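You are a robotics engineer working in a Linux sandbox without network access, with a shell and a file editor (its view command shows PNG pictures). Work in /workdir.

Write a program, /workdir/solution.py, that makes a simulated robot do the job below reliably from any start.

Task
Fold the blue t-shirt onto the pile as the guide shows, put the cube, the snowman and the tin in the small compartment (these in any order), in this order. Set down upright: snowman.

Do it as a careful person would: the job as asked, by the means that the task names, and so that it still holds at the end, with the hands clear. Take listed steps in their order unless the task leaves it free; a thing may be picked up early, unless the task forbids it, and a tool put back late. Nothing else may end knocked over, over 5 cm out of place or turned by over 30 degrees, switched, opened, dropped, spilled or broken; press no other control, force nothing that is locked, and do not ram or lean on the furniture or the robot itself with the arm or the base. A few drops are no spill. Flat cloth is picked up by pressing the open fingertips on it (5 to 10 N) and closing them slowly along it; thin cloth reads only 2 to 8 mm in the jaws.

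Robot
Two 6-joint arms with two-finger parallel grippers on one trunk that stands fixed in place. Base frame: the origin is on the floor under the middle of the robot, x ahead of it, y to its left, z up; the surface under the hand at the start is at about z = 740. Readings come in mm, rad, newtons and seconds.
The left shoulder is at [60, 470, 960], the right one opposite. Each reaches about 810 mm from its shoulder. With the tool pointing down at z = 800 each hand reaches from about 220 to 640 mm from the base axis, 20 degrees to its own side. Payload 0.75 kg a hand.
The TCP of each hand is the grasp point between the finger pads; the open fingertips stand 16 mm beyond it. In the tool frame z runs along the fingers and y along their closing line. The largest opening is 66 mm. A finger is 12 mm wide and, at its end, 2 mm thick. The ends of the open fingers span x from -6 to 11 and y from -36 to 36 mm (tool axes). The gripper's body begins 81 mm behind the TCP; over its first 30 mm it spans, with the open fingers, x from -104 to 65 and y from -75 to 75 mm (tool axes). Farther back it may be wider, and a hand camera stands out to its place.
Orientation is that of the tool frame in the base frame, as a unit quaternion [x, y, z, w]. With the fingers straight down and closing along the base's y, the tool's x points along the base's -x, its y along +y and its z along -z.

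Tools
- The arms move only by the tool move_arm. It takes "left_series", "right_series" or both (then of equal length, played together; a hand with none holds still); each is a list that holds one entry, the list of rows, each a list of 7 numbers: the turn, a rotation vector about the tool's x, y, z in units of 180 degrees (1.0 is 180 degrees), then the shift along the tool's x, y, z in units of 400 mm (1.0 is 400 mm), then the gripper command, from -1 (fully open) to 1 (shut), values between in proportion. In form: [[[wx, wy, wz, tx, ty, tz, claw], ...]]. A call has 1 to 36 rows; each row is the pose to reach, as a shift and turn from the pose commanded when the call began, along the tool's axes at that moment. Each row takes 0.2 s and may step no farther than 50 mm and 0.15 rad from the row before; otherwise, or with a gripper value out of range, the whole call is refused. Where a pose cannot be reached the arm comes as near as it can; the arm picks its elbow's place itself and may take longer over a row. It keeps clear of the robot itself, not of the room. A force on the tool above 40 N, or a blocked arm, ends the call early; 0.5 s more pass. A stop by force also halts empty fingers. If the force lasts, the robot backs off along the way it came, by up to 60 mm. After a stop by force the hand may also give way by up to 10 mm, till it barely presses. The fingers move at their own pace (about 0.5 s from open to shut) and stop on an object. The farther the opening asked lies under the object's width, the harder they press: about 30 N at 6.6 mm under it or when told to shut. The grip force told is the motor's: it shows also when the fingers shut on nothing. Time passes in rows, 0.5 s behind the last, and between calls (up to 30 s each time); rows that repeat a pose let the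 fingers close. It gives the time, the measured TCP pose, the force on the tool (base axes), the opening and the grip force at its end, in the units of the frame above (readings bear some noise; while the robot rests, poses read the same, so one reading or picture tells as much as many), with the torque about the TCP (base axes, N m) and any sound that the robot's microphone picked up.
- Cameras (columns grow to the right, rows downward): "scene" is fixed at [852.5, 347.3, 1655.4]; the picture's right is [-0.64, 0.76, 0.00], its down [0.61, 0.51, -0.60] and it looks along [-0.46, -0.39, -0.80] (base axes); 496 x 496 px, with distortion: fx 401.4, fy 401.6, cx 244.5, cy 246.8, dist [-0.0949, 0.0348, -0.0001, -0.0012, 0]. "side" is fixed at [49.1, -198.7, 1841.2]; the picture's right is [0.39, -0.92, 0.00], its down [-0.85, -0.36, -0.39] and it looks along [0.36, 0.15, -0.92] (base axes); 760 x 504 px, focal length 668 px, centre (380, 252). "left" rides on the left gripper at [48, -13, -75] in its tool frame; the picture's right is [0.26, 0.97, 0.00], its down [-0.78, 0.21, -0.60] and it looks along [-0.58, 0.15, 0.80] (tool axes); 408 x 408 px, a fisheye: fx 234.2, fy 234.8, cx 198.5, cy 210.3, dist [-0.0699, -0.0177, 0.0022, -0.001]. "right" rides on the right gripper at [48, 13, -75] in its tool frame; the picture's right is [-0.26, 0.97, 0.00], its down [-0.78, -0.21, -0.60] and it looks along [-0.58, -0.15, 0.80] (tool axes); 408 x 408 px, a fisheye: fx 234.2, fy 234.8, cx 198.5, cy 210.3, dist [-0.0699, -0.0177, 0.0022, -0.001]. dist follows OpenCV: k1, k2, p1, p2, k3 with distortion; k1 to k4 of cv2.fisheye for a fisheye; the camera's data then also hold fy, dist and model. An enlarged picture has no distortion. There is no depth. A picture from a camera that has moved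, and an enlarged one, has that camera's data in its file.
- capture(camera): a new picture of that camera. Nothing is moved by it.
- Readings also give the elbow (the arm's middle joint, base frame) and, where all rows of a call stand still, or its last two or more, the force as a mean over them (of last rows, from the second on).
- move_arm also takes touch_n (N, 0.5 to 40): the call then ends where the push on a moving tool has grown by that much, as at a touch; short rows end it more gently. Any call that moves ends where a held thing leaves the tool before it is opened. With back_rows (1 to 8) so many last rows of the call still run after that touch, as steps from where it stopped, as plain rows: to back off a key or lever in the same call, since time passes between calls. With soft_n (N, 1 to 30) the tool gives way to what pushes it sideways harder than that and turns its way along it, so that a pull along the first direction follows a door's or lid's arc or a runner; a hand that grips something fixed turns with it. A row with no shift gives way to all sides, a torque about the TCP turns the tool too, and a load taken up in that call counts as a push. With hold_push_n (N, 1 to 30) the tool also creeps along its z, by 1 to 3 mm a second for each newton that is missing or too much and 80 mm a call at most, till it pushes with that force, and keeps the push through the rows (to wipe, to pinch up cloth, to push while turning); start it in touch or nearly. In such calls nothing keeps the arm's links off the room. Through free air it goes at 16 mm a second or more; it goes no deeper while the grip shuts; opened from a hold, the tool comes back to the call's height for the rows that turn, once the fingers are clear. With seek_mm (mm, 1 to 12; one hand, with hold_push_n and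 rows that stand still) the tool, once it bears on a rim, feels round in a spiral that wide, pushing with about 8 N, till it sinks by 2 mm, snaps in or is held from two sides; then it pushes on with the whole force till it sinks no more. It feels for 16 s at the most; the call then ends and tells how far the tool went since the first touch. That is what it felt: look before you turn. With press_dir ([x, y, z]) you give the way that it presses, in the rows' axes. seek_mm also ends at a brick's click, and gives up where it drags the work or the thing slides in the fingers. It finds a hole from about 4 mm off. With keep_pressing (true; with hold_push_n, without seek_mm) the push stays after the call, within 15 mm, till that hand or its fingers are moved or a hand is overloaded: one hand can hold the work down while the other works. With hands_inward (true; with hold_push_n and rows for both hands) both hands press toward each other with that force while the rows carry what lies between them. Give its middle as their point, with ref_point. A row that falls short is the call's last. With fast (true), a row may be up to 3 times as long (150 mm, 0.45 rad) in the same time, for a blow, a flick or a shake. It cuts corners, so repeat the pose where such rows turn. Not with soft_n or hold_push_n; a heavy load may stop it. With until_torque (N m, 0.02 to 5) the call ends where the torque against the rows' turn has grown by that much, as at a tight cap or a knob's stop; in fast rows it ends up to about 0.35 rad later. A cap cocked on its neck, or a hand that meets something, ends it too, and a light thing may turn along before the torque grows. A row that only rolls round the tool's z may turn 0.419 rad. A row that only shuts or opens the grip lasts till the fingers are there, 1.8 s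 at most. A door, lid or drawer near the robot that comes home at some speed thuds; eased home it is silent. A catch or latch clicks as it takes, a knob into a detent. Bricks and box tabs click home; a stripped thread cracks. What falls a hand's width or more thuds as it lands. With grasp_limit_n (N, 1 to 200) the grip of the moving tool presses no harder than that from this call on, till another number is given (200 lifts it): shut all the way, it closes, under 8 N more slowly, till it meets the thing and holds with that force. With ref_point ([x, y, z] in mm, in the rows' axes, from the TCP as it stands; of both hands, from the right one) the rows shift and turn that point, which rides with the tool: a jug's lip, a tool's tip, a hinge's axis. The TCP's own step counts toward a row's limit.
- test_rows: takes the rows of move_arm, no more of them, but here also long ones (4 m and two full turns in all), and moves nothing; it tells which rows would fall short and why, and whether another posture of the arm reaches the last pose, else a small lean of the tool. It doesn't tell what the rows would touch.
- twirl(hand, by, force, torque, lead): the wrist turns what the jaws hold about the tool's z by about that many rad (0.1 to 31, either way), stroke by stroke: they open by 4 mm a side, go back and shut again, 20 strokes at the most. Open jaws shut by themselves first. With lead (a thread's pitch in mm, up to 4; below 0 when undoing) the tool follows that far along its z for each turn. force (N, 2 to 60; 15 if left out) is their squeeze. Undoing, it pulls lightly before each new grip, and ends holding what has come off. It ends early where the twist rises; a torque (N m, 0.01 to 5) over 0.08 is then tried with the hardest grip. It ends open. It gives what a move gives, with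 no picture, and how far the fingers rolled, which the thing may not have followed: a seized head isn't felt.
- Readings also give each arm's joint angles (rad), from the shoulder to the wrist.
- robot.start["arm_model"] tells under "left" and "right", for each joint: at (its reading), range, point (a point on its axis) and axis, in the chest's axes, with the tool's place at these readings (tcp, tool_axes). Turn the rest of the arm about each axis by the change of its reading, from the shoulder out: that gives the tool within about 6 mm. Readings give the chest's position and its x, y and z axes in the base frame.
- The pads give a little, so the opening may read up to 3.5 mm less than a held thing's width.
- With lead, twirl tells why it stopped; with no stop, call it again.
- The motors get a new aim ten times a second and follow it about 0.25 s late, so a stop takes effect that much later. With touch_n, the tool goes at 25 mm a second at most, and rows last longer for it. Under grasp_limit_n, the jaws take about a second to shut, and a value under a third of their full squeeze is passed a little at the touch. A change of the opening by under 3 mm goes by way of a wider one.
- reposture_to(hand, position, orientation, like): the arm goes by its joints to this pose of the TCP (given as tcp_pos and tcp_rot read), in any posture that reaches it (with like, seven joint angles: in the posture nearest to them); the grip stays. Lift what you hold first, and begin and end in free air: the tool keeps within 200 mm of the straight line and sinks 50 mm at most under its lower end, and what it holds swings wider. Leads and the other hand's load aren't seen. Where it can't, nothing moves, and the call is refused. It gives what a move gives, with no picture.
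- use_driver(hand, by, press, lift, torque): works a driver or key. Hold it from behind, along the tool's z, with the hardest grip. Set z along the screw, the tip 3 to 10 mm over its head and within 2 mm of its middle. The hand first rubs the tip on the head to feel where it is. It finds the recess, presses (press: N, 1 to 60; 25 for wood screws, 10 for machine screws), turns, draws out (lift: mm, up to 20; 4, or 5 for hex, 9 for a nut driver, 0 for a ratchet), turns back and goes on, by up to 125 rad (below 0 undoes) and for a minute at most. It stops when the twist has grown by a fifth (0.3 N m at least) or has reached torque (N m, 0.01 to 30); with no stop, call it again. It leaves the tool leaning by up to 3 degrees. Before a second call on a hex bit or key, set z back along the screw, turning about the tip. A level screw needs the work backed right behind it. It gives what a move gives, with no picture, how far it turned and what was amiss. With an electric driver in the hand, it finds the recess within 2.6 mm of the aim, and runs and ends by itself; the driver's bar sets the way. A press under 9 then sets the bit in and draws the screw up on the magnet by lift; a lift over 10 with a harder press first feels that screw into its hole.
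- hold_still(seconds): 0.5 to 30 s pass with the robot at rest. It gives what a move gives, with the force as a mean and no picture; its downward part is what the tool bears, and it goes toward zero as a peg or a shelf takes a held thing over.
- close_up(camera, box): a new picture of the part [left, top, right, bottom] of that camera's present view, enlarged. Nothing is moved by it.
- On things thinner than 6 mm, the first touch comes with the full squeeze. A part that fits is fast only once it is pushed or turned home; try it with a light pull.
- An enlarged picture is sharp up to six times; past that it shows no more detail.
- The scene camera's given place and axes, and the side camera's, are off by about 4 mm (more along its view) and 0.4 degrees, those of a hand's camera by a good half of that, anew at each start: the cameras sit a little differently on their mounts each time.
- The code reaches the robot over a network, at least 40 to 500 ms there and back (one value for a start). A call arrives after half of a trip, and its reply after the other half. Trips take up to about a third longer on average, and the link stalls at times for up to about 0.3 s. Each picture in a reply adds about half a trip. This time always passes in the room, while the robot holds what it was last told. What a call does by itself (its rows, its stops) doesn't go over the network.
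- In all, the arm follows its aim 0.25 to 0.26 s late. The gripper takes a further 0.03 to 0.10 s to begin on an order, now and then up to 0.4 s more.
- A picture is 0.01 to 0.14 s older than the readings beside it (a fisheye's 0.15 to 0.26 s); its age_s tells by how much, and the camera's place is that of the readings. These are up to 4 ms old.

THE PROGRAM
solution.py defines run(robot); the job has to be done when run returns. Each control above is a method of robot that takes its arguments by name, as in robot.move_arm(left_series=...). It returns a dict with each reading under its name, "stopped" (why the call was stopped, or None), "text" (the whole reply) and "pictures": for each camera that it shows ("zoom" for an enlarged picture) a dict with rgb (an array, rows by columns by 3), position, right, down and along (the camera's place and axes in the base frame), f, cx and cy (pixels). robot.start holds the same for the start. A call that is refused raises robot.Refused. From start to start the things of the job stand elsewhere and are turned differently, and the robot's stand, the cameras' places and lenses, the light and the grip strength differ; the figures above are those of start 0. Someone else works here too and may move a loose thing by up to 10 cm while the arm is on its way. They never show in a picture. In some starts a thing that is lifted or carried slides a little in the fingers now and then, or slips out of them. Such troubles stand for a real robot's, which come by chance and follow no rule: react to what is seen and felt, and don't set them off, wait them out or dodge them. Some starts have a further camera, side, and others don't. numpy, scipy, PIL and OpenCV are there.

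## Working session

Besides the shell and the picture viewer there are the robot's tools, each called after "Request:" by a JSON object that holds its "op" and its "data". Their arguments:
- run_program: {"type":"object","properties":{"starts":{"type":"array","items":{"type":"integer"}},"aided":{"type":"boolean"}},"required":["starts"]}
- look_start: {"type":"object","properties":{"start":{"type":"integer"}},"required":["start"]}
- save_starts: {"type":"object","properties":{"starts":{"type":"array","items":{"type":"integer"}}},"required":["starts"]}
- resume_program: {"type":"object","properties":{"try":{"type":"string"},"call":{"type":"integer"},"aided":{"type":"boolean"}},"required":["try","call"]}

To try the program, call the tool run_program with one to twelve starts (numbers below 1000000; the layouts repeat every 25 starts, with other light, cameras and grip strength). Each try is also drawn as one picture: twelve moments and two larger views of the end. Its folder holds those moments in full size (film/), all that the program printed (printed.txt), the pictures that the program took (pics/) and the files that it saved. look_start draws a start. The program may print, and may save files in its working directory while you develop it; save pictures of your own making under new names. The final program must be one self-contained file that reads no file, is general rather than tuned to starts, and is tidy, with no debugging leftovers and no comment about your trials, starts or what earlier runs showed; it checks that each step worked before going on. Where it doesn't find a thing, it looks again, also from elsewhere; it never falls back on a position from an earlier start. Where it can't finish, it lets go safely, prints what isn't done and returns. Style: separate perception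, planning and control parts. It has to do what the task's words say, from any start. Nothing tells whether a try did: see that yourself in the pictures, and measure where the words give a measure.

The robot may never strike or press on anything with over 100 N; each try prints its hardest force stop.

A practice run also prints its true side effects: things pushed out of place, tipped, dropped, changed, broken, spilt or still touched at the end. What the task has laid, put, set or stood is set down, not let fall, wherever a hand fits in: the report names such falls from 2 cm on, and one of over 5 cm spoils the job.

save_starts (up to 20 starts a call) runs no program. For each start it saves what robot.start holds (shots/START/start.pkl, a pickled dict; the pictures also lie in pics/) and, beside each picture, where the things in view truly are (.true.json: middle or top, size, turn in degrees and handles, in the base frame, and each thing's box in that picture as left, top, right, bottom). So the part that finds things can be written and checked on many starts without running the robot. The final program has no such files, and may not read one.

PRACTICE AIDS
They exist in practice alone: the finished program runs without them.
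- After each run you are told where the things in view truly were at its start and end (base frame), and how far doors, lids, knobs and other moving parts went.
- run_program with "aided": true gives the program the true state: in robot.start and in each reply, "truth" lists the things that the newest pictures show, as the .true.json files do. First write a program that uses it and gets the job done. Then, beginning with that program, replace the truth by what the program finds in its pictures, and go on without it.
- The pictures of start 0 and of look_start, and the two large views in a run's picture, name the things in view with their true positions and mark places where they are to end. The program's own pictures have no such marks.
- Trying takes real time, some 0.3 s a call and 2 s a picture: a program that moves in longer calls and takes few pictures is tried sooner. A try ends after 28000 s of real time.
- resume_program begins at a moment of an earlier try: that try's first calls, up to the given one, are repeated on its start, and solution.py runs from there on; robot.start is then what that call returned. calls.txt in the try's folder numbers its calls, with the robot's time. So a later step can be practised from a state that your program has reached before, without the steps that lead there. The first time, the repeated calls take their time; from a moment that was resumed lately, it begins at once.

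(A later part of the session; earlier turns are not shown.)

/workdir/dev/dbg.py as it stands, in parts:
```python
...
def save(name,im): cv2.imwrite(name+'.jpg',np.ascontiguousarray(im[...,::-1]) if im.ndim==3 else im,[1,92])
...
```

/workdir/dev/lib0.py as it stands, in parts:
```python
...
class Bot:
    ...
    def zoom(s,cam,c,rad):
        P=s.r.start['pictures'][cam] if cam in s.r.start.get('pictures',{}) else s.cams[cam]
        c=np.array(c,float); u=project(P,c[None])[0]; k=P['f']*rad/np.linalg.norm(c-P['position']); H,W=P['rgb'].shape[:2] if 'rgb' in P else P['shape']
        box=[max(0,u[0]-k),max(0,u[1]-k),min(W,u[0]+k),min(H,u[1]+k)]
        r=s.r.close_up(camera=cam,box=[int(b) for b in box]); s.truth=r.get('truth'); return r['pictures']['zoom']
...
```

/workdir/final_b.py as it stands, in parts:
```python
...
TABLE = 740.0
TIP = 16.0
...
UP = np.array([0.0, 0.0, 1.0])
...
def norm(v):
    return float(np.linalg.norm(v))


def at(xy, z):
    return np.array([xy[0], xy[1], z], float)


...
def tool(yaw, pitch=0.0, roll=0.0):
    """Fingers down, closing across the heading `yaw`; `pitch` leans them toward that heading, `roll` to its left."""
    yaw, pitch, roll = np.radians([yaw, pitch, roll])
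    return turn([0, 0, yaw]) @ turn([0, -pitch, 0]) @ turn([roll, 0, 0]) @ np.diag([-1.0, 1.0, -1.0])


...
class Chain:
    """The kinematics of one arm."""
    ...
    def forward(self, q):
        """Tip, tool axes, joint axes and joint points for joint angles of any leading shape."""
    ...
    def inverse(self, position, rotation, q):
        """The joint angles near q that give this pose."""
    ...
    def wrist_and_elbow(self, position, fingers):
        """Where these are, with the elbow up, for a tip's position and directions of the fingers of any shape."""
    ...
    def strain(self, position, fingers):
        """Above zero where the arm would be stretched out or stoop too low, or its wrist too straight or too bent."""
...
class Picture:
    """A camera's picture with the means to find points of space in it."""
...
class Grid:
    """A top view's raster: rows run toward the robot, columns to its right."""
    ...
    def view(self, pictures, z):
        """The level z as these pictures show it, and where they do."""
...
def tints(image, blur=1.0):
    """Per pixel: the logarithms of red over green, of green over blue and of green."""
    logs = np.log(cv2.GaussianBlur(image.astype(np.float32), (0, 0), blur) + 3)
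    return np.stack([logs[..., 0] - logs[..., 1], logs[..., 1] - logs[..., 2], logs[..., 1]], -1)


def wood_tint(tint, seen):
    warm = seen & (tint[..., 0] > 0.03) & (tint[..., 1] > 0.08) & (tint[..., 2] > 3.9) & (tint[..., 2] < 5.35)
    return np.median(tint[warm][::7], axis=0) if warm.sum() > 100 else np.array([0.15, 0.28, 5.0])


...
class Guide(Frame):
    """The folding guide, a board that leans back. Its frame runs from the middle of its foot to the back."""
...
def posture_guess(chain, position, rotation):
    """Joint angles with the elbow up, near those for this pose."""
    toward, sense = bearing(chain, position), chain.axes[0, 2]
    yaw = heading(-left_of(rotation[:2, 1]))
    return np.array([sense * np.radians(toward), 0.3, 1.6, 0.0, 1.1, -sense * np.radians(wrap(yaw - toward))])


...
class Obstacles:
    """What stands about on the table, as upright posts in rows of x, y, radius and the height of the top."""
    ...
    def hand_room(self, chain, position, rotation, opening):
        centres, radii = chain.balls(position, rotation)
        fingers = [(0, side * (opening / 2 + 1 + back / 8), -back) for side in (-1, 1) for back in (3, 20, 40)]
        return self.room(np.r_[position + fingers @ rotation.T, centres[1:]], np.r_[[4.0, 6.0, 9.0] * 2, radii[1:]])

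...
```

```bash
cd /workdir && cat build.sh && grep -n "^class Chain" -A125 solution.py && sed -n 1595,1760p solution.py
```

```text
#!/bin/bash
cd /workdir
if [ -n "$1" ]; then cat src/*.py dev/dbg.py "$@" > solution.py; else cat src/*.py > solution.py; fi
python3 -m py_compile solution.py && wc -l solution.py
94:class Chain:
95-    """The kinematics of one arm."""
96-
97-    JOINTS = [0, 1, 3, 4, 5, 6]
98-    MAX_STRETCH, MIN_ELBOW_RISE = 583.0, 86.0
99-    HAND = np.array([[0, 0, -22, 22], [0, 0, -65, 36], [0, -52, -110, 28], [0, 52, -110, 28], [0, 0, -120, 40],
100-                     [48, 0, -91, 28], [-86, 0, -125, 32], [-45, 0, -150, 26], [0, 0, -170, 40]], float)
101-
102-    def __init__(self, model, chest):
103-        self.zero = np.array(model["at"])[self.JOINTS]
104-        self.axes = unit(np.array(model["axis"])[self.JOINTS])
105-        self.points = np.array(model["point"])[self.JOINTS] + chest
106-        u, _, v = np.linalg.svd(np.array(model["tool_axes"]).T)
107-        self.rotation = u @ v
108-        self.tip = np.array(model["tcp"]) + chest + TIP * self.rotation[:, 2]
109-        self.shoulder, self.hand_length = self.points[1], norm(self.tip - self.points[4])
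110-        self.upper_arm, self.forearm = norm(self.points[2] - self.shoulder), norm(self.points[4] - self.points[2])
111-        self.cross = np.cross(np.eye(3), self.axes[:, None, :])
112-        self.cross2 = self.cross @ self.cross
113-
114-    def forward(self, q):
115-        """Tip, tool axes, joint axes and joint points for joint angles of any leading shape."""
116-        angle = (np.asarray(q) - self.zero)[..., None, None]
117-        steps = np.eye(3) + np.sin(angle) * self.cross + (1 - np.cos(angle)) * self.cross2
118-        rot, point, axes, points = np.eye(3), self.points[0], [], []
119-        for j, following in enumerate([*self.points[1:], self.tip]):
120-            rot = rot @ steps[..., j, :, :]
121-            axes.append(rot @ self.axes[j])
122-            points.append(point + 0 * axes[-1])
123-            point = point + rot @ (following - self.points[j])
124-        return point, rot @ self.rotation, np.stack(axes, -2), np.stack(points, -2)
125-
126-    def jacobian(self, q):
127-        tip, rot, axes, points = self.forward(q)
128-        return tip, rot, np.vstack([np.cross(axes, tip - points).T, axes.T])
129-
130-    def inverse(self, position, rotation, q):
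131-        """The joint angles near q that give this pose."""
132-        q = np.array(q, float)
133-        for _ in range(25):
134-            tip, rot, jacobian = self.jacobian(q)
135-            error = np.r_[position - tip, turn_vector(rotation @ rot.T)]
136-            if np.abs(error[:3]).max() < 0.05 and np.abs(error[3:]).max() < 3e-4:
137-                break
138-            step = np.linalg.lstsq(jacobian, error, rcond=1e-6)[0]
139-            q += step * min(1.0, 0.3 / np.abs(step).max())
140-        return q
141-
142-    def weight_torques(self, q):
143-        """Roughly what the arm's own weight puts on each joint, in N m."""
144-        _, rot, axes, points = self.forward(q)
145-        shoulder, elbow, wrist = points[..., 1, :], points[..., 2, :], points[..., 4, :]
146-        links = [(0.8, (shoulder + elbow) / 2, 1), (0.9, 0.45 * elbow + 0.55 * wrist, 2),
147-                 (0.9, wrist + 85 * rot[..., 2], 4)]
148-        torques = 0.0
149-        for mass, centre, last in links:
150-            lever = centre[..., None, :] - points
151-            moment = lever[..., 0] * axes[..., 1] - lever[..., 1] * axes[..., 0]
152-            torques = torques + mass * 9.81e-3 * moment * (np.arange(6) <= last)
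153-        return torques
154-
155-    def wrist_and_elbow(self, position, fingers):
156-        """Where these are, with the elbow up, for a tip's position and directions of the fingers of any shape."""
157-        wrist = position - self.hand_length * fingers
158-        span = np.linalg.norm(wrist - self.shoulder, axis=-1, keepdims=True)
159-        along = (wrist - self.shoulder) / span
160-        run = np.minimum((self.upper_arm ** 2 - self.forearm ** 2 + span ** 2) / (2 * span), self.upper_arm)
161-        rise = np.sqrt(self.upper_arm ** 2 - run ** 2)
162-        return wrist, self.shoulder + run * along + rise * unit(UP - along[..., 2:] * along)
163-
164-    def strain(self, position, fingers):
165-        """Above zero where the arm would be stretched out or stoop too low, or its wrist too straight or too bent."""
166-        wrist, elbow = self.wrist_and_elbow(position, fingers)
167-        forearm = unit(wrist - elbow)
168-        aside = unit(np.cross(UP, wrist - self.shoulder))
169-        down, sideways = (fingers * np.cross(aside, forearm)).sum(-1), np.abs((fingers * aside).sum(-1))
170-        stretch = np.linalg.norm(wrist - self.shoulder, axis=-1) - self.MAX_STRETCH
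171-        stoop = (self.shoulder[2] + self.MIN_ELBOW_RISE - elbow[..., 2]) / 2
172-        straight, bent = 0.2 - down - 0.7 * np.maximum(sideways - 0.15, 0), -0.4 - (fingers * forearm).sum(-1)
173-        return np.max([stretch, stoop, 60 * straight, 60 * bent], 0)
174-
175-    def balls(self, position, rotation):
176-        """Centres and radii of balls that fill the hand and the forearm."""
177-        wrist, elbow = self.wrist_and_elbow(position, rotation[:, 2])
178-        centres = np.r_[position + self.HAND[:, :3] @ rotation.T, np.linspace(wrist, elbow, 6)]
179-        return centres, np.r_[self.HAND[:, 3], np.full(6, 42.0)]
180-
181-
182-class Picture:
183-    """A camera's picture with the means to find points of space in it."""
184-
185-    def __init__(self, data, wood=None):
186-        self.rgb, self.wood = np.ascontiguousarray(data["rgb"]), wood
187-        self.position = np.array(data["position"], float)
188-        u, _, v = np.linalg.svd(np.array([data["right"], data["down"], data["along"]], float).T)
189-        self.axes = u @ v
190-        self.focal = np.array([data["f"], data.get("fy", data["f"])])
191-        self.centre = np.array([data["cx"], data["cy"]])
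192-        self.model = data.get("model")
193-        self.dist = data.get("dist")
194-
195-    def project(self, points):
196-        local = (np.asarray(points, np.float32) - self.position.astype(np.float32)) @ self.axes.astype(np.float32)
197-        x, y, z = local[..., 0], local[..., 1], local[..., 2]
198-        if self.model == "fisheye":
199-            radius = np.hypot(x, y) + 1e-6
200-            angle = np.arctan2(radius, z)
201-            k, a2 = [float(v) for v in self.dist], np.minimum(angle, 1.3) ** 2
202-            scale = angle * (1 + a2 * (k[0] + a2 * (k[1] + a2 * (k[2] + a2 * k[3])))) / radius
203-            x, y = x * scale, y * scale
204-        else:
205-            z = np.maximum(z, 1e-3)
206-            x, y = x / z, y / z
207-            if self.model == "radial":
208-                k1, k2, p1, p2, k3 = [float(v) for v in self.dist]
209-                r2 = np.minimum(x * x + y * y, 2.0)
210-                k = 1 + r2 * (k1 + r2 * (k2 + r2 * k3))
211-                x, y = x * k + 2 * p1 * x * y + p2 * (r2 + 2 * x * x), y * k + p1 * (r2 + 2 * y * y) + 2 * p2 * x * y
212-        return (np.stack([x, y], -1) * self.focal + self.centre).astype(np.float32)
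213-
214-    def sample(self, points, image=None):
215-        """The picture's values at a grid of points in space, and where those are in view."""
216-        pixels = self.project(points)
217-        height, width = self.rgb.shape[:2]
218-        seen = (pixels > 1).all(-1) & (pixels < (width - 2, height - 2)).all(-1)
219-        if self.model == "fisheye":
                arm.read(reply)
        return reply

    def wait(self, seconds=0.5):
        self.call("hold_still", seconds=seconds)

    def swing(self, hand, position, rotation):
        """Goes by the joints to a pose in free air. After it the arm's command is known exactly."""
        arm = self.arms[hand]
        q = arm.calibration.readings(np.array(position, float), rotation, posture_guess(arm.chain, position, rotation))
        tip, rot = arm.chain.forward(q - arm.sag(q))[:2]
        self.call("reposture_to", hand=hand, position=(tip - TIP * rot[:, 2]).tolist(),
                  orientation=Rotation.from_matrix(rot).as_quat().tolist(), like=np.insert(q, 2, 0.0).tolist())
        arm.restart()
        arm.command, arm.synced = (tip, rot), True

    def move(self, ease=True, **steps):
        """Plays one Step or a list of them for each hand named; the hands pass their n-th steps together."""
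        steps = {hand: way if isinstance(way, list) else [way] for hand, way in steps.items()}
        count = max(map(len, steps.values()))
        rows = []
        for k in range(count):
            now = {hand: way[k] if k < len(way) else Step(press=way[-1].press) for hand, way in steps.items()}
            rows += self.interpolate(now, ease and k == count - 1)
        while rows:
            rows = self.within_limits(rows)
            rows = rows[self.play(rows[:self.CALL_ROWS]):]

    def travel(self, **steps):
        """Takes empty hands to a Step each: together, or one after the other where they would come too close."""
        def crowding(order):
            poses, total = {hand: (arm.position, arm.rotation) for hand, arm in self.arms.items()}, 0.0
            for group in order:
                starts = dict(poses)
                for u in np.linspace(0.1, 1, 10):
                    for hand in group:
                        (position, rotation), step = starts[hand], steps[hand]
                        poses[hand] = (position + u * (step.position - position),
                                       rotation @ turn(u * turn_vector(rotation.T @ step.rotation)))
                    total = max(total, 30 - clearance(self.arms, poses))
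            return total + 3 * len(order)

        hands = list(steps)
        for group in min([hands], [[hand] for hand in hands], [[hand] for hand in hands[::-1]], key=crowding):
            self.move(**{hand: steps[hand] for hand in group})

    def glide(self, speed=225.0, lean=0.0, then=(), **ways):
        """Takes hands smoothly through lists of (position, yaw) and then through Steps; they lean to keep apart."""
        options = []
        for more in (0, 10, 20, 30, 40):
            steps = glide_steps(self.arms, ways, speed, lean + more)
            options.append((self.least_room(steps), steps))
            if options[-1][0] > 12:
                break
        steps = max(options, key=lambda option: option[0])[1]
        self.move(not then, **{hand: way + list(then) for hand, way in steps.items()})

    def least_room(self, steps):
        rooms = []
        for row in zip(*steps.values()):
            poses = {hand: (arm.position, arm.rotation) for hand, arm in self.arms.items()}
            poses.update({hand: (step.position, step.rotation) for hand, step in zip(steps, row)})
            rooms.append(clearance(self.arms, poses))
        return min(rooms)

    def interpolate(self, steps, ease):
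        spans, count = {}, 1.0
        for hand, step in steps.items():
            arm = self.arms[hand]
            shift = np.zeros(3) if step.position is None else step.position - arm.position
            twist = np.zeros(3) if step.rotation is None else turn_vector(arm.rotation.T @ step.rotation)
            opening = arm.opening if step.opening is None else step.opening
            spans[hand] = arm.position, shift, arm.rotation, twist, arm.opening, opening, arm.press, step.press
            count = max(count, norm(shift) / step.speed / ROW_SECONDS, norm(twist) / ROW_EASY_TURN,
                        step.seconds / ROW_SECONDS)
        count = int(np.ceil(count - 0.05))
        shares = list(np.arange(1, count + 1) / count)
        if ease and max(norm(span[1]) + 200 * norm(span[3]) for span in spans.values()) > 12 * count:
            shares.insert(-1, 1 - 0.25 / count)
        rows = []
        for u in shares:
            rows.append({})
            for hand, (position, shift, rotation, twist, open_from, open_to, press_from, press_to) in spans.items():
                arm = self.arms[hand]
                arm.opening = open_from + u * (open_to - open_from)
                press = press_from + u * (press_to - press_from)
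                rows[-1][hand] = arm.aim(position + u * shift, rotation @ turn(u * twist), press), arm.opening
        return rows

    def within_limits(self, rows):
        """Splits the rows that step farther than the robot allows."""
        last, result = {hand: self.arms[hand].command for hand in rows[0]}, []
        for row in rows:
            moves, parts = {}, 1
            for hand, ((tip, rot), _) in row.items():
                moves[hand] = tip - last[hand][0], turn_vector(last[hand][1].T @ rot)
                shift = moves[hand][0] - TIP * (rot[:, 2] - last[hand][1][:, 2])
                parts = max(parts, norm(shift) / self.ROW_SHIFT, norm(moves[hand][1]) / self.ROW_TURN)
            parts = int(np.ceil(parts))
            for u in np.arange(1, parts + 1) / parts:
                result.append({hand: ((last[hand][0] + u * shift, last[hand][1] @ turn(u * twist)), row[hand][1])
                               for hand, (shift, twist) in moves.items()})
            last = {hand: row[hand][0] for hand in row}
        return result

    def play(self, rows):
        """Sends rows to the robot and tells how many it got through. A slip or a small shortfall is no halt."""
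        arms = [self.arms[hand] for hand in rows[0]]
        series = {arm.name + "_series": [[arm.row(*row[arm.name]) for row in rows]] for arm in arms}
        reply = self.call("move_arm", **series)
        stopped = reply["stopped"]
        slip = re.search(r"row (\d+).*left the tool", stopped or "")
        done, reason = int(slip[1]) if slip else len(rows), None if slip else stopped
        short = re.findall(r"((left|right).*?row (\d+).*short by ([\d.]+) mm and ([\d.]+) rad.*)", reply["text"])
        for line, _, row, shift, angle in short:
            done = min(done, int(row))
            reason = line if float(shift) + 100 * float(angle) > self.SMALL_SHORTFALL else reason
        for arm in arms:
            arm.command = rows[max(done, 1) - 1][arm.name][0]
            if stopped or arm.name in [hand for _, hand, *_ in short]:
                arm.command, arm.synced = arm.chain.forward(arm.q if stopped else arm.q - arm.sag(arm.q))[:2], False
        for arm in self.arms.values():
            if arm.least_gap is not None and arm.gap < arm.least_gap:
                arm.least_gap, reason = None, f"the {arm.name} hand lost its hold"
        if not reason:
            return max(done, 1)
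        self.wait()
        for arm in arms:
            command = arm.command
            arm.restart()
            arm.command = command
        raise Halted(reason)

    def trim(self, *hands):
        """At rest in free air: lets the next commands make up for what the hand is still off its aim."""
        for hand in hands:
            arm = self.arms[hand]
            arm.trim = arm.trim + arm.aim_q - arm.q

    def hand_picture(self, hand, box=None):
        """A picture from a hand at rest, with the camera's true pose."""
        reply = self.call("close_up", camera=hand, box=box) if box else self.call("capture", camera=hand)
        picture = Picture(reply["pictures"]["zoom" if box else hand], self.wood.get(hand))
        picture.position, picture.axes = self.arms[hand].calibration.camera(self.arms[hand].q)
        return picture

    def recalibrate(self):
        fit_sightings(self.table, [arm.calibration for arm in self.arms.values()])
        for arm in self.arms.values():
            arm.position, arm.rotation = arm.calibration.pose(arm.aim_q)

    def learn_wood(self, camera, pictures):
        """Notes the tint that bare wood has to a camera."""
        image, seen = Grid((300, 600), (-150, 450), 2.0).view(pictures, TABLE)
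        self.wood[camera] = wood_tint(tints(image), seen)[:2]
        for picture in pictures:
            picture.wood = self.wood[camera]

    def scene_pictures(self, points, tile):
        """Enlarged scene pictures, each of at most `tile` pixels of the whole view, that cover these points."""
        size = np.array(self.scene.rgb.shape[1::-1])
        pixels = np.clip(self.scene.project(points), 0, size - 1)
        low, high = pixels.min(0), pixels.max(0)
        counts = np.maximum(np.ceil((high - low) / tile), 1).astype(int)
        span = max(((high - low) / counts).max(), 40)
        pictures = []
```

Request:
{"op": "save_starts", "data": {"starts": [173]}}

```text
shots/173: start.pkl, pics/000_scene.true.json, pics/000_right.true.json, pics/000_left.true.json, pics/000_side.true.json
```

```bash
cd /workdir && grep -n "^def eased" -A16 solution.py; grep -n "^class Obstacles" -A60 solution.py; grep -n "^class Guide" -A70 solution.py; grep -n "^def tool" -A10 solution.py;  grep -n "^CUBE\|^TIN\|^SNOWMAN" -A1 solution.py; ls runs/032_start173 runs/032_start173/pics | sed -n 1,12p; ls runs/032_start173/pics | grep png | sed -n 55,85p; cat dev/dbg.py | head -80
```

```text
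1018:def eased(chain, position, rotation):
1019-    """The rotation, tipped toward or away from the shoulder just as far as the arm needs to reach the position."""
1020-    axis = at(left_of(direction(bearing(chain, position))), 0)
1021-    angles = np.radians([sense * angle for angle in np.arange(0, 50, 1.5) for sense in (-1, 1)])
1022-    options = np.array([turn(angle * axis) @ rotation for angle in angles])
1023-    return options[np.maximum(chain.strain(np.asarray(position, float), options[:, :, 2]), 0).argmin()]
1024-
1025-
1026-def reachable(chain, position, rotation, **more):
1027-    """The Step to a pose; where tipping the hand is not enough to reach it, it lies a little nearer to the shoulder."""
1028-    for nearer in range(0, 31, 3):
1029-        place = position + nearer * unit(chain.shoulder - position) * (1, 1, 0)
1030-        step = Step(place, eased(chain, place, rotation), **more)
1031-        if chain.strain(place, step.rotation[:, 2]) <= 0 or norm(place - chain.shoulder) < 600:
1032-            break
1033-    return step
1034-
1414:class Obstacles:
1415-    """What stands about on the table, as upright posts in rows of x, y, radius and the height of the top."""
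1416-
1417-    def __init__(self, guide, things=(), shirt=None, hamper=None):
1418-        posts = [(*thing.xy, thing.kind.radius, thing.floor + thing.kind.height) for thing in things]
1419-        if shirt is not None:
1420-            posts += [(*point, 4.0, TABLE + 50) for point in shirt.outline[::10]]
1421-        if hamper is not None:
1422-            posts += [(*point, 1.0, Hamper.RIM) for point in hamper.world(*Hamper.rim(12.0)[0].T)]
1423-            posts += [(*hamper.world(Hamper.DIVIDER, v), 1.0, Hamper.RIM) for v in range(-108, 109, 12)]
1424-            posts += [(*hamper.world(Hamper.PILE + 85, v), 6.0, Hamper.PILE_TOP + 30) for v in range(-80, 81, 10)]
1425-        self.guide, self.posts = guide, np.array(posts + [(0.0, 0.0, 0.0, 0.0)])
1426-
1427-    def room(self, centres, radii):
1428-        """How far a set of balls stays off the posts, the guide and the table."""
1429-        aside = np.linalg.norm(centres[:, None, :2] - self.posts[:, :2], axis=-1) - self.posts[:, 2]
1430-        above = centres[:, None, 2] - self.posts[:, 3]
1431-        rooms = np.where(above > 0, np.hypot(np.maximum(aside, 0), above), aside) - radii[:, None]
1432-        return min(rooms.min(), self.guide.room(centres, radii), (centres[:, 2] - radii).min() - TABLE + 8)
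1433-
1434-    def hand_room(self, chain, position, rotation, opening):
1435-        centres, radii = chain.balls(position, rotation)
1436-        fingers = [(0, side * (opening / 2 + 1 + back / 8), -back) for side in (-1, 1) for back in (3, 20, 40)]
1437-        return self.room(np.r_[position + fingers @ rotation.T, centres[1:]], np.r_[[4.0, 6.0, 9.0] * 2, radii[1:]])
1438-
1439-    def highest_between(self, start, end, margin):
1440-        line = np.linspace(start[:2], end[:2], 30)
1441-        aside = np.linalg.norm(line[:, None] - self.posts[:, :2], axis=-1).min(0) - self.posts[:, 2]
1442-        return np.max(self.posts[aside < margin, 3], initial=TABLE)
1443-
1444-
1445-class Transfer:
1446-    """How a hand takes a thing and sets it down at one of several spots, leaning alike at both so it stays upright.
1447-
1448-    A spot is a point on the floor there with the yaws that the hand may have. With `swing` the hand comes from over
1449-    the head of a fallen thing and turns it up by so many degrees on the way.
1450-    """
1451-
1452-    PAST_WAIST, LEAST_PITCH, MOST_PITCH = 8.0, -42, 54
1453-
1454-    def __init__(self, chain, thing, spots, obstacles, swing=0):
1455-        self.chain, self.thing, self.obstacles, self.swing = chain, thing, obstacles, swing
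1456-        self.opening, self.release = min(OPEN, thing.kind.width + 26), thing.kind.width + 9
1457-        yaws, plans = np.add(thing.angle, [180] if swing else thing.kind.yaws), []
1458-        for pitch in range(max(self.LEAST_PITCH + swing, 0), self.MOST_PITCH + 1, 5):
1459-            take = min((self.pose(thing.waist, yaw, pitch, self.opening) for yaw in yaws), key=lambda pose: pose[0])
1460-            puts = [self.pose(spot + thing.kind.waist * UP, yaw, pitch - swing, self.release, self.errand(spot))
1461-                    for spot, choice in spots for yaw in choice]
1462-            put = min(puts, key=lambda pose: pose[0])
1463-            plans.append((take[0] + put[0] + 0.6 * pitch, take[1:], put[1:]))
1464-        self.cost, self.take, self.put = min(plans, key=lambda plan: plan[0])
1465-        self.goal = self.put[0] - self.PAST_WAIST * self.put[1][:, 2] - thing.kind.waist * UP
1466-
1467-    def errand(self, spot):
1468-        climb = self.obstacles.highest_between(self.thing.xy, spot, 60) - TABLE
1469-        return 0.02 * norm(spot[:2] - self.thing.xy) + 0.2 * climb
1470-
1471-    def pose(self, waist, yaw, pitch, opening, cost=0.0):
1472-        """The cost, the position and the rotation for holding a thing's waist."""
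1473-        rotation = tool(yaw, pitch)
1474-        position = waist + self.PAST_WAIST * rotation[:, 2]
805:class Guide(Frame):
806-    """The folding guide, a board that leans back. Its frame runs from the middle of its foot to the back."""
807-
808-    WIDTH, HEIGHT, SLOPE = 420.0, 265.0, 0.5
809-
810-    def __init__(self, pictures):
811-        grid = Grid((480, 900), (-450, 420), 2.0)
812-        white = np.zeros(grid.shape, bool)
813-        for picture in pictures:
814-            marks, seen = picture.sample(grid.points(TABLE + 2), paint_marks(picture, 600))
815-            white |= seen & (marks[..., 2] > 0.6)
816-        white = largest(grow(white, -2))
817-        if white.sum() < 1500:
818-            raise Trouble("the folding guide is not in sight")
819-        hull = cv2.convexHull(grid.where(grow(white, 2)).astype(np.float32))[:, 0]
820-        sides = [(a, b) for a, b in zip(hull, np.roll(hull, -1, 0)) if abs(wrap(heading(b - a) + 90)) < 35]
821-        a, b = max(sides, key=lambda side: norm(side[1] - side[0]))
822-        super().__init__(a, heading(b - a) + 90)
823-        u, v = self.local(hull).T
824-        self.origin = self.world(0, v[u < 10].max() - self.WIDTH / 2)
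825-
826-    def room(self, centres, radii):
827-        """How far these balls stay off the board."""
828-        u, v = np.moveaxis(self.local(centres), -1, 0)
829-        height = centres[..., 2] - TABLE
830-        before = (self.SLOPE * height - u) / np.hypot(1, self.SLOPE)
831-        return (np.max([before, np.abs(v) - self.WIDTH / 2, height - self.HEIGHT], 0) - radii).min(-1)
832-
833-
834-def rings(centre, radii, axes=np.eye(3)[:2], square=False, lace=0.0, spot=0.0, pale=0.0, warm=0.0):
835-    """Samples on circles or squares, as rows of: the point, the way its face looks, and a weight for each mark."""
836-    count = 24 if square else 14
837-    angles = np.radians((np.arange(count * len(radii)) + 0.5) * 360 * (1 + (not square) * 0.382 / count) / count)
838-    ways = np.c_[np.cos(angles), np.sin(angles)]
839-    ways /= np.abs(ways).max(1, keepdims=True) if square else 1
840-    points = np.repeat(radii, count)[:, None] * ways @ axes + centre
841-    weights = np.array([lace, spot, pale, warm]) / len(points)
842-    return np.c_[points, np.tile([*np.cross(*axes), *weights], (len(points), 1))]
843-
844-
845-def cube_face(normal, along):
846-    axes, centre = np.array([along, np.cross(normal, along)], float), 18 * (UP + normal)
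847-    return np.r_[rings(centre, [2.0, 6.0, 9.5, 12.0], axes, lace=1.5, pale=0.6),
848-                 rings(centre, [17.0], axes, True, lace=-1.5, pale=-0.6)]
849-
850-
851-def snowflake(centre):
852-    """Its six arms, and the gaps between them."""
853-    arm = np.array([0.02, 0, 0.008, 0])
854-    return np.array([[*(centre + radius * at(direction(angle), 0)), *UP, *(-arm if angle % 60 else arm)]
855-                     for angle in range(0, 360, 30) for radius in (8.0, 10.5, 13.0)])
856-
857-
858-class Kind:
859-    """A small thing: its width, its height, the height to hold it at, and the pattern that it shows from above.
860-
861-    It counts as seen from the score `least` on. One that is not round has a `radius` and the `yaws` to hold it with.
862-    """
863-
864-    def __init__(self, name, width, height, waist, least, pattern, radius=None, yaws=range(0, 360, 15), tilt=0):
865-        self.name, self.width, self.height, self.waist = name, width, height, waist
866-        self.least, self.pattern, self.tilt = least, np.vstack(pattern), tilt
867-        self.round, self.radius, self.yaws = radius is None, radius or width / 2, yaws
868-
869-
870-def fallen_snowman(tilt, waist):
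871-    """The snowman with its body's middle at the height `waist`, and its head tilted toward the heading 0."""
872-    body, axis = waist * UP, turn([0, np.radians(tilt), 0])[:, 2]
873-    pattern = [rings(body - 2 * axis, [5.0, 11.0, 15.0], lace=-1.5, spot=-0.5, pale=0.5),
874-               rings(body + 25 * axis, [3.0, 6.0], lace=-0.5, spot=-0.5, pale=0.4),
875-               rings(body + 39 * axis, [3.0], lace=0.4, spot=0.4), rings(body, [25.0], lace=-1.0, pale=-0.8)[2:-2],
74:def tool(yaw, pitch=0.0, roll=0.0):
75-    """Fingers down, closing across the heading `yaw`; `pitch` leans them toward that heading, `roll` to its left."""
76-    yaw, pitch, roll = np.radians([yaw, pitch, roll])
77-    return turn([0, 0, yaw]) @ turn([0, -pitch, 0]) @ turn([roll, 0, 0]) @ np.diag([-1.0, 1.0, -1.0])
78-
79-
80-class Frame:
81-    """Coordinates on the table: u along a heading from an origin, v to its left."""
82-
83-    def __init__(self, origin, angle):
84-        self.origin, self.angle = np.array(origin[:2], float), float(angle)
880:SNOWMAN = Kind("snowman", 40.0, 62.0, 21.0, 0.7,
881-               [rings(54 * UP, [3.0, 7.0, 10.5], spot=0.8), rings(54 * UP, [16.0, 21.0], spot=-1.2),
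--
883:TIN = Kind("tin", 50.0, 24.0, 20.0, 0.55, [rings(24 * UP, [6.0, 13.0, 18.0, 22.0], lace=0.7, spot=-1.0, pale=1.0),
884-                                           rings(24 * UP, [27.0, 31.0], spot=-1.5, pale=-1.0)])
885:CUBE = Kind("cube", 36.0, 36.0, 23.0, 0.45,
886-            [cube_face(UP, (1, 0, 0)), *[cube_face(at(direction(a), 0), UP) for a in range(0, 360, 90)],
runs/032_start173:
calls.txt
film
film.png
pics
printed.txt
solution.py

runs/032_start173/pics:
000_left.json
000_left.png
000_right.json
155_zoom.png
165_zoom.png
169_zoom.png
172_zoom.png
175_zoom.png
179_zoom.png
183_zoom.png
186_zoom.png
187_zoom.png
188_zoom.png
189_zoom.png
193_zoom.png
196_zoom.png
199_zoom.png
203_zoom.png
211_zoom.png
215_zoom.png
218_zoom.png
229_zoom.png
232_zoom.png
235_zoom.png
246_zoom.png
249_zoom.png
253_zoom.png
256_zoom.png
259_zoom.png
270_zoom.png
273_zoom.png
276_zoom.png
287_zoom.png
290_zoom.png
# ---- development helpers
import pickle, time, sys, os, traceback
T0=time.time()
class Spy:
    def __init__(s,robot):
        s.r=robot; s.start=robot.start; s.Refused=robot.Refused; s.truth=robot.start.get('truth'); s.n=0; s.t=robot.start.get('time_s',0); s.last=robot.start; s.things={}
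        for t in s.truth or []: s.things[t['name']]=t
    def __getattr__(s,name):
        f=getattr(s.r,name)
        def call(**k):
            s.n+=1; r=f(**k); s.t=r.get('time_s',s.t)
            if 'time_s' in r: s.last=r
            for t in r.get('truth') or []: s.things[t['name']]=t
            return r
        return call
def lean_of(rotation): return float(np.degrees(np.arccos(np.clip(-rotation[2, 2], -1, 1))))
def r1(v): return np.round(np.asarray(v,float),1).tolist()
def r0(v): return np.round(np.asarray(v,float)).astype(int).tolist()
def log(rig,tag,*hands):
    s=f"[{rig.robot.n} t={rig.robot.t} real={time.time()-T0:.0f}] {tag}"
    for h in hands:
        a=rig.arms[h]; p,R=a.pose(); s+=f" | {h[0]} aim={r0(a.position)} d={r1(p-a.position)} rot={r1(np.degrees(turn_vector(R@a.rotation.T)))} F={r0(rig.robot.last.get(h+'_wrist_force',[0]))} gap={a.gap} q={r0(np.degrees(a.q))}"
    note(s)
def keep(name,obj): pickle.dump(obj,open(name+'.pkl','wb'))
def save(name,im): cv2.imwrite(name+'.jpg',np.ascontiguousarray(im[...,::-1]) if im.ndim==3 else im,[1,92])
def note(*a):
    with open('log.txt','a') as f: print(*a,file=f)
def truth_shirt(rig):
    t=rig.robot.things.get('blue baby t-shirt')
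    return '' if not t else f"hem={r0(t['own_corners'][:2])} sl={r0(t['own_corners'][2:])} neck={r0(t['neck'])} open={t.get('lies_open')} top={t.get('top_z')}"
def scene_shot(rig,name,c,rad):
    for cam in ('scene','side'):
        if cam not in rig.fixed: continue
        P=rig.fixed[cam]; c=np.array(c,float); u=P.project(c); k=P.focal[0]*rad/norm(c-P.position); H,W=P.rgb.shape[:2]
        try:
            r=rig.robot.close_up(camera=cam,box=[int(v) for v in (max(0,u[0]-k),max(0,u[1]-k),min(W,u[0]+k),min(H,u[1]+k))])
            im=r['pictures']['zoom']['rgb']; o=(im.shape[1]-im.shape[0])//2; save(f'{name}_{cam}',bright(im[:,o:o+im.shape[0]]))
        except Exception as e: note('no shot',e)
def bright(im): return np.clip(im*(215/np.percentile(im,97)),0,255).astype(np.uint8)
def begin(robot):
    import re
    number=int(re.search(r'start(\d+)',os.getcwd()).group(1)); f=f'/workdir/cache/start{number}.pkl'; spy=Spy(robot)
    resumed='arm_model' not in robot.start or robot.start.get('time_s',0)>0
    if resumed: spy.start=pickle.load(open(f,'rb'))
    else: pickle.dump(dict(robot.start),open(f,'wb'))
    fixed={c:Picture(p) for c,p in spy.start['pictures'].items() if c in('scene','side')}
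    rig=Rig(spy); rig.fixed=fixed; rig.number=number; rig.resumed=resumed
    if resumed:
        rig.wait()
        for a in rig.arms.values(): a.opening=a.gap
    return rig
def T(rig):
    t=rig.robot.things['blue baby t-shirt']; c=np.array(t['own_corners'])[:,:2]
    return dict(h1=c[0],h2=c[1],s1=c[2],s2=c[3],neck=np.array(t['neck'][:2]))
```

```bash
cd /workdir && cat > /tmp/t173.py <<'E'
import sys,pickle,json,glob,os
sys.path.insert(0,'/workdir')
from final_b import *
from PIL import Image
st=pickle.load(open('shots/173/start.pkl','rb'))
ch=Chain(st['arm_model']['left'],np.array(st['chest position']))
print(ch.shoulder,ch.hand_length,ch.upper_arm,ch.forearm,TIP,TABLE)
def load(f):
    d=json.load(open(f[:-3]+'json')); d['rgb']=np.array(Image.open(f).convert('RGB')); return d
fs=sorted(glob.glob('runs/032_start173/pics/*zoom.png'))
print(json.load(open(fs[0][:-3]+'json')).keys())
sc=Picture(st['pictures']['scene'])
pics=[]
for f in fs[:20]:
    d=load(f)
    try:
        P=Picture(d)
    except Exception as e:
        print(e); break
    if norm(P.position-sc.position)<30: pics.append(P)
print(len(pics))
image, seen = Grid((300, 600), (-150, 450), 2.0).view(pics, TABLE)
w=wood_tint(tints(image), seen)[:2]
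for P in pics: P.wood=w
g=Guide(pics); print('guide',g.origin,g.angle)
pickle.dump(g,open('/tmp/g173.pkl','wb'))
ob=Obstacles(g)
waist=np.array([715,88,TABLE+23.])
for pitch in range(0,80,5):
    R=tool(-35,pitch); p=waist+8*R[:,2]; near=p-52*R[:,2]; high=at(near,TABLE+125)
    print(pitch,[round(float(ch.strain(x,R[:,2])),1) for x in (p,p+70*UP,near,high)], 'stretch',round(norm(ch.wrist_and_elbow(p,R[:,2])[0]-ch.shoulder)), 'room',round(ob.hand_room(ch,p,R,62),1))
E
python /tmp/t173.py; grep -n "^class Thing" -A40 solution.py; grep -n "def still_there" -B2 -A22 solution.py; grep -n "def see_closely" -A30 solution.py
```

```text
[ 60.1 470.  960. ] 215.77522300114174 305.87033200361236 299.97389886455124 16.0 740.0
dict_keys(['position', 'right', 'down', 'along', 'f', 'cx', 'cy', 'age_s'])
11
guide [798.49517757 -77.74993748] -6.645271301269531
0 [175.2, 179.5, 177.8, 184.7] stretch 758 room 22.0
5 [157.2, 161.4, 155.2, 162.3] stretch 740 room 22.0
10 [139.3, 143.4, 132.6, 139.8] stretch 722 room 22.1
15 [121.6, 125.4, 110.3, 117.4] stretch 705 room 22.2
20 [104.4, 107.8, 88.3, 95.3] stretch 687 room 22.3
25 [87.8, 90.5, 67.0, 73.6] stretch 671 room 22.5
30 [71.9, 73.8, 46.4, 52.5] stretch 655 room 22.7
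35 [57.0, 57.9, 39.0, 32.3] stretch 640 room 22.9
40 [52.2, 43.0, 10.2, 13.1] stretch 626 room 23.2
45 [55.5, 38.0, -1.0, -4.8] stretch 614 room 23.5
50 [44.5, 19.9, -3.1, -10.8] stretch 603 room 19.6
55 [32.9, 9.3, 7.0, -0.9] stretch 594 room 11.3
60 [29.0, 4.7, 16.7, 8.7] stretch 586 room 2.9
65 [28.5, 10.1, 25.8, 18.0] stretch 581 room -5.4
70 [30.3, 18.8, 34.0, 26.6] stretch 578 room -13.7
75 [34.1, 26.7, 41.3, 34.6] stretch 576 room -21.9
893:class Thing:
894-    """A small thing at that of the given places where a picture shows it best, resting on the level `floor`."""
895-
896-    def __init__(self, kind, picture, places, floor=TABLE):
897-        self.kind, self.floor, self.picture, self.fallen = kind, floor, picture, kind.tilt > 0
898-        self.marks = paint_marks(picture, norm(at(places.mean(0), floor + 30) - picture.position))
899-        angles = range(0, 360, 20) if self.fallen else [0.0]
900-        self.xy, self.angle, self.score = self.best_fit(kind.pattern[kind.pattern[:, 5] > 0.5], places, angles)
901-        for pitch, turns in ((1.5, np.arange(-90, 90, 7.5)), (0.5, np.arange(-6, 7, 2.0))):
902-            places = self.xy + pitch * (np.array(list(np.ndindex(9, 9))) - 4)
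903-            angles = [0.0] if kind.round else self.angle + turns
904-            self.xy, self.angle, self.score = self.best_fit(kind.pattern, places, angles)
905-        self.found = self.score > kind.least
906-
907-    def best_fit(self, pattern, places, angles):
908-        fits = []
909-        for angle in angles:
910-            spin = turn(np.radians(angle) * UP).T
911-            bases = np.c_[places, np.full(len(places), self.floor)]
912-            marks, seen = self.picture.sample(bases[:, None] + pattern[:, :3] @ spin, self.marks)
913-            facing = np.clip(unit(self.picture.position - bases) @ (pattern[:, 3:6] @ spin).T, 0, 1)
914-            facing[:, pattern[:, 5] > 0.5] = 1
915-            scores = ((marks * pattern[:, 6:]).sum(-1) * facing).sum(1) - 2 * (~seen).mean(1)
916-            fits.append((places[scores.argmax()], angle, scores.max()))
917-        return max(fits, key=lambda fit: fit[2])
918-
919-    @property
920-    def waist(self):
921-        return at(self.xy, self.floor + self.kind.waist)
922-
923-
924-# ======================================================================================================================
925-# Planning: postures
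926-# ======================================================================================================================
927-
928-ROW_SECONDS, ROW_EASY_TURN = 0.2, 0.135
929-
930-
931-def nearest_x(yaw):
932-    """How close to the robot's stand a hand with this yaw can come down to the table."""
933-    return 210 + 44 * abs(np.sin(np.radians(yaw)))
2111-        return thing
2112-
2113:    def still_there(self, thing):
2114-        """A last look from the left hand, which is about to take the thing. It is not doubted twice in one place."""
2115-        doubted, self.last_aim = norm(thing.xy - self.last_aim) < 5, thing.xy
2116-        if doubted or thing.fallen:
2117-            return True
2118-        picture, = hand_views(self.rig, "left", circle(thing.xy, 60, thing.floor + 15))
2119-        return Thing(thing.kind, picture, thing.xy[None], thing.floor).score > 0.6 * thing.kind.least
2120-
2121-    def search(self, kinds, first=()):
2122-        """Looks over the table from one place after another, and closely at what might be one of these things."""
2123-        missing = list(kinds)
2124-        shifts = ((20, 220), (-70, 60), (60, 420), (130, 80), (-90, 330), (0, -120), (0, 560))
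2125-        for centre in [*first, *(self.middle + shifts)]:
2126-            pictures = look_down(self.rig, centre, 250, 400, ("left",), (2, 2))[0]
2127-            checked = [thing.xy for kind, thing in self.things.items() if kind not in missing]
2128-            for _ in range(5):
2129-                guess = max((self.best_sighting(kind, pictures, centre, 230, skip=checked) for kind in KINDS),
2130-                            key=lambda thing: thing.score)
2131-                if guess.score < 0.22:
2132-                    break
2133-                thing = self.see_closely(KINDS, guess.xy)
2134-                checked.append(guess.xy)
2135-                missing = [kind for kind in missing if not thing or self.things.get(kind) is not thing]
2098:    def see_closely(self, kinds, centre, floor=TABLE, hand="left"):
2099-        """Looks from close above for one of these kinds of things, standing or fallen. Gives the thing, or None."""
2100-        kinds = [*kinds, *FALLEN_SNOWMEN] if SNOWMAN in kinds else kinds
2101-        for _ in range(3):
2102-            pictures = look_down(self.rig, centre, 85, 250, (hand,))[0]
2103-            thing = max((self.best_sighting(kind, pictures, centre, 45, floor) for kind in kinds),
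2104-                        key=lambda thing: thing.score)
2105-            if norm(thing.xy - centre) < 30 or thing.score < 0.6 * thing.kind.least:
2106-                break
2107-            centre = thing.xy
2108-        if not thing.found:
2109-            return None
2110-        self.things[SNOWMAN if thing.fallen else thing.kind] = thing
2111-        return thing
2112-
2113-    def still_there(self, thing):
2114-        """A last look from the left hand, which is about to take the thing. It is not doubted twice in one place."""
2115-        doubted, self.last_aim = norm(thing.xy - self.last_aim) < 5, thing.xy
2116-        if doubted or thing.fallen:
2117-            return True
2118-        picture, = hand_views(self.rig, "left", circle(thing.xy, 60, thing.floor + 15))
2119-        return Thing(thing.kind, picture, thing.xy[None], thing.floor).score > 0.6 * thing.kind.least
2120-
2121-    def search(self, kinds, first=()):
2122-        """Looks over the table from one place after another, and closely at what might be one of these things."""
2123-        missing = list(kinds)
2124-        shifts = ((20, 220), (-70, 60), (60, 420), (130, 80), (-90, 330), (0, -120), (0, 560))
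2125-        for centre in [*first, *(self.middle + shifts)]:
2126-            pictures = look_down(self.rig, centre, 250, 400, ("left",), (2, 2))[0]
2127-            checked = [thing.xy for kind, thing in self.things.items() if kind not in missing]
2128-            for _ in range(5):
```

```bash
cd /workdir && python - <<'E'
from PIL import Image
import glob
fs=['172','175','179','183','186','187','193','196','199','203','211','215']
ims=[Image.open(f'runs/032_start173/pics/{n}_zoom.png').convert('RGB').resize((330,330)) for n in fs]
W=Image.new('RGB',(330*4,330*3))
for i,im in enumerate(ims): W.paste(im,(330*(i%4),330*(i//4)))
W.save('/tmp/m173.png')
E
ls runs/032_start173/film
```

```text
00_0s.png
01_28s.png
02_55s.png
03_97s.png
04_126s.png
05_157s.png
06_197s.png
07_248s.png
08_307s.png
09_421s.png
10_521s.png
11_623s.png
```

View /tmp/m173.png

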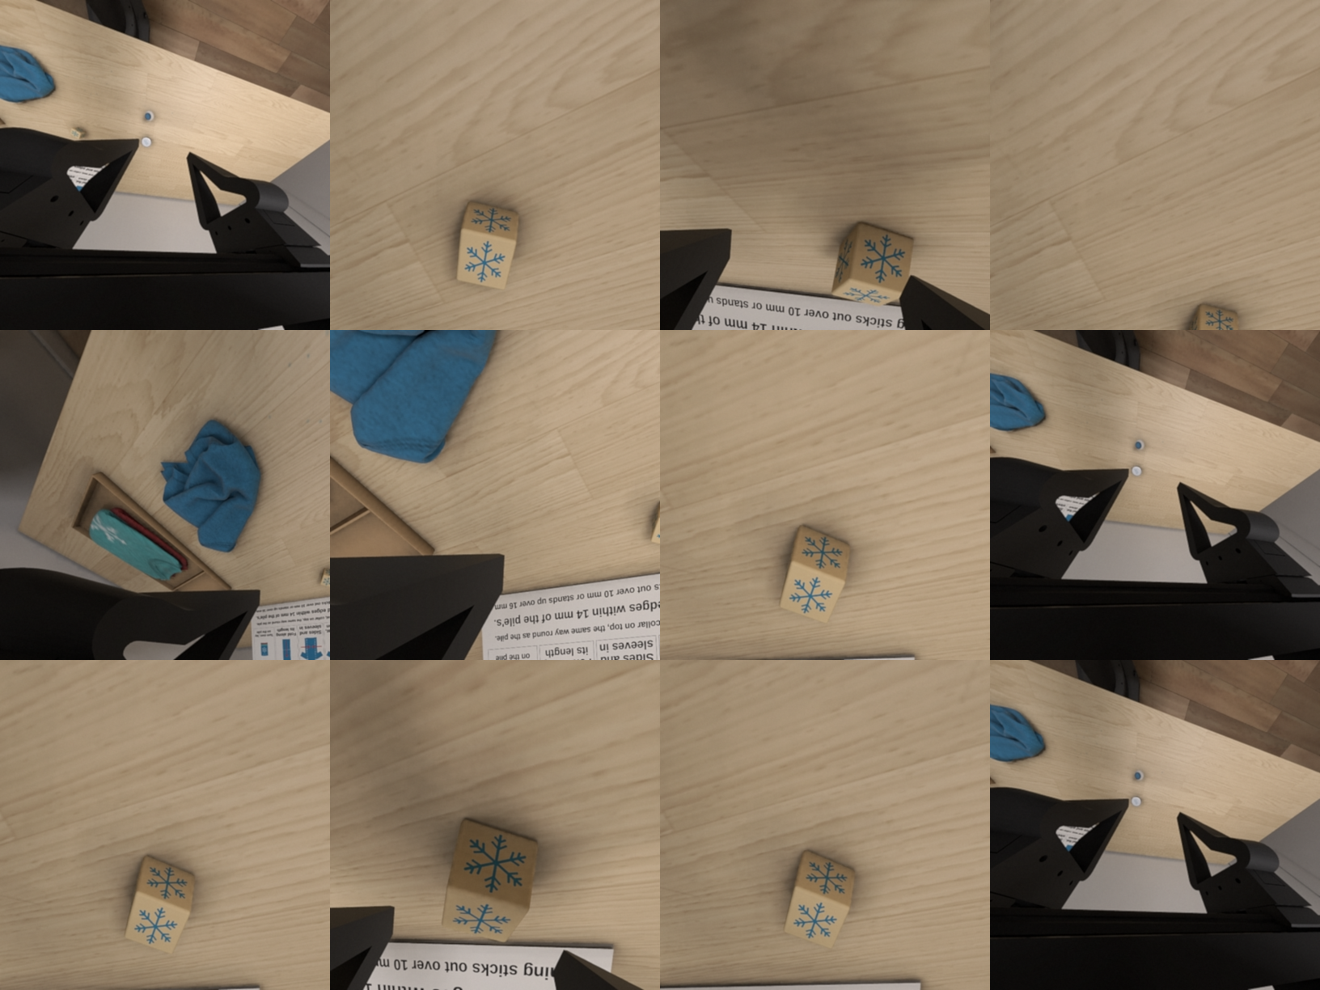

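```bash
cd /workdir && cat > /tmp/t173b.py <<'E'
import sys,pickle
sys.path.insert(0,'/workdir')
from final_b import *
st=pickle.load(open('shots/173/start.pkl','rb'))
m=st['arm_model']['left']
print('at',m['at']); print('range',m['range'])
ch=Chain(m,np.array(st['chest position']))
for pitch in (45,50,55,60):
  for back in (0,16,24,52):
    R=tool(-35,pitch); p=np.array([715,88,763.])+(8-back)*R[:,2]
    q=ch.inverse(p,R,posture_guess(ch,p,R)); tip,rot,ax,pts=ch.forward(q)
    print(pitch,back,np.round(q,2),'err',round(norm(tip-p),1),'elbow',np.round(pts[2]),'strain',round(float(ch.strain(p,R[:,2])),1))
E
python /tmp/t173b.py; grep -rl "test_rows" dev | head; ls runs | grep 131; cat runs/*_start131/printed.txt | tail -60 | cut -c1-260
```

```text
at [-0.69394, 0.03281, 0.0, 1.49697, -0.00087, 1.63991, -0.69185]
range [[-3.05433, 3.05433], [-1.81514, 1.22173], [0.0, 0.0], [0.03491, 3.10669], [-3.05433, 3.05433], [-1.8326, 2.19911], [-3.05433, 3.05433]]
45 0 [ 0.51  1.41  0.29  0.11  0.66 -0.16] err 8.7 elbow [327. 321. 949.] strain 55.5
45 16 [ 0.51  1.33  0.42  0.13  0.61 -0.18] err 0.0 elbow [327. 322. 975.] strain 35.5
45 24 [ 0.51  1.25  0.56  0.14  0.55 -0.2 ] err 0.0 elbow [326. 323. 998.] strain 24.1
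45 52 [ 0.5   1.08  0.83  0.18  0.45 -0.24] err 0.0 elbow [ 317.  329. 1048.] strain -1.0
50 0 [ 0.51  1.38  0.39  0.17  0.5  -0.21] err 0.0 elbow [328. 322. 957.] strain 44.5
50 16 [ 0.5   1.24  0.66  0.22  0.39 -0.27] err 0.0 elbow [ 325.  324. 1002.] strain 22.1
50 24 [ 0.5   1.19  0.74  0.24  0.35 -0.3 ] err 0.0 elbow [ 323.  325. 1017.] strain 14.4
50 52 [ 0.5   1.04  0.97  0.33  0.27 -0.39] err 0.0 elbow [ 314.  332. 1059.] strain -3.1
55 0 [ 0.5   1.31  0.59  0.31  0.29 -0.35] err 0.0 elbow [327. 323. 980.] strain 32.9
55 16 [ 0.5   1.2   0.78  0.43  0.22 -0.48] err 0.0 elbow [ 324.  325. 1013.] strain 16.7
55 24 [ 0.5   1.16  0.86  0.5   0.19 -0.55] err 0.0 elbow [ 322.  327. 1026.] strain 10.1
55 52 [ 0.5   1.03  1.07  0.84  0.13 -0.91] err 0.0 elbow [ 313.  333. 1064.] strain 7.0
60 0 [ 0.5   1.28  0.7   0.7   0.15 -0.75] err 0.0 elbow [327. 323. 988.] strain 29.0
60 16 [ 0.5   1.19  0.87  1.21  0.1  -1.26] err 0.0 elbow [ 324.  326. 1016.] strain 14.9
60 24 [ 0.5   1.15  0.94  1.51  0.1  -1.56] err 0.0 elbow [ 322.  327. 1028.] strain 11.7
60 52 [ 0.49  1.03  1.15  2.23  0.13 -2.29] err 0.0 elbow [ 314.  334. 1064.] strain 16.7
022_start131
023_start131
024_start131
025_start131
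026_start131
027_start131
028_start131
029_start131
```

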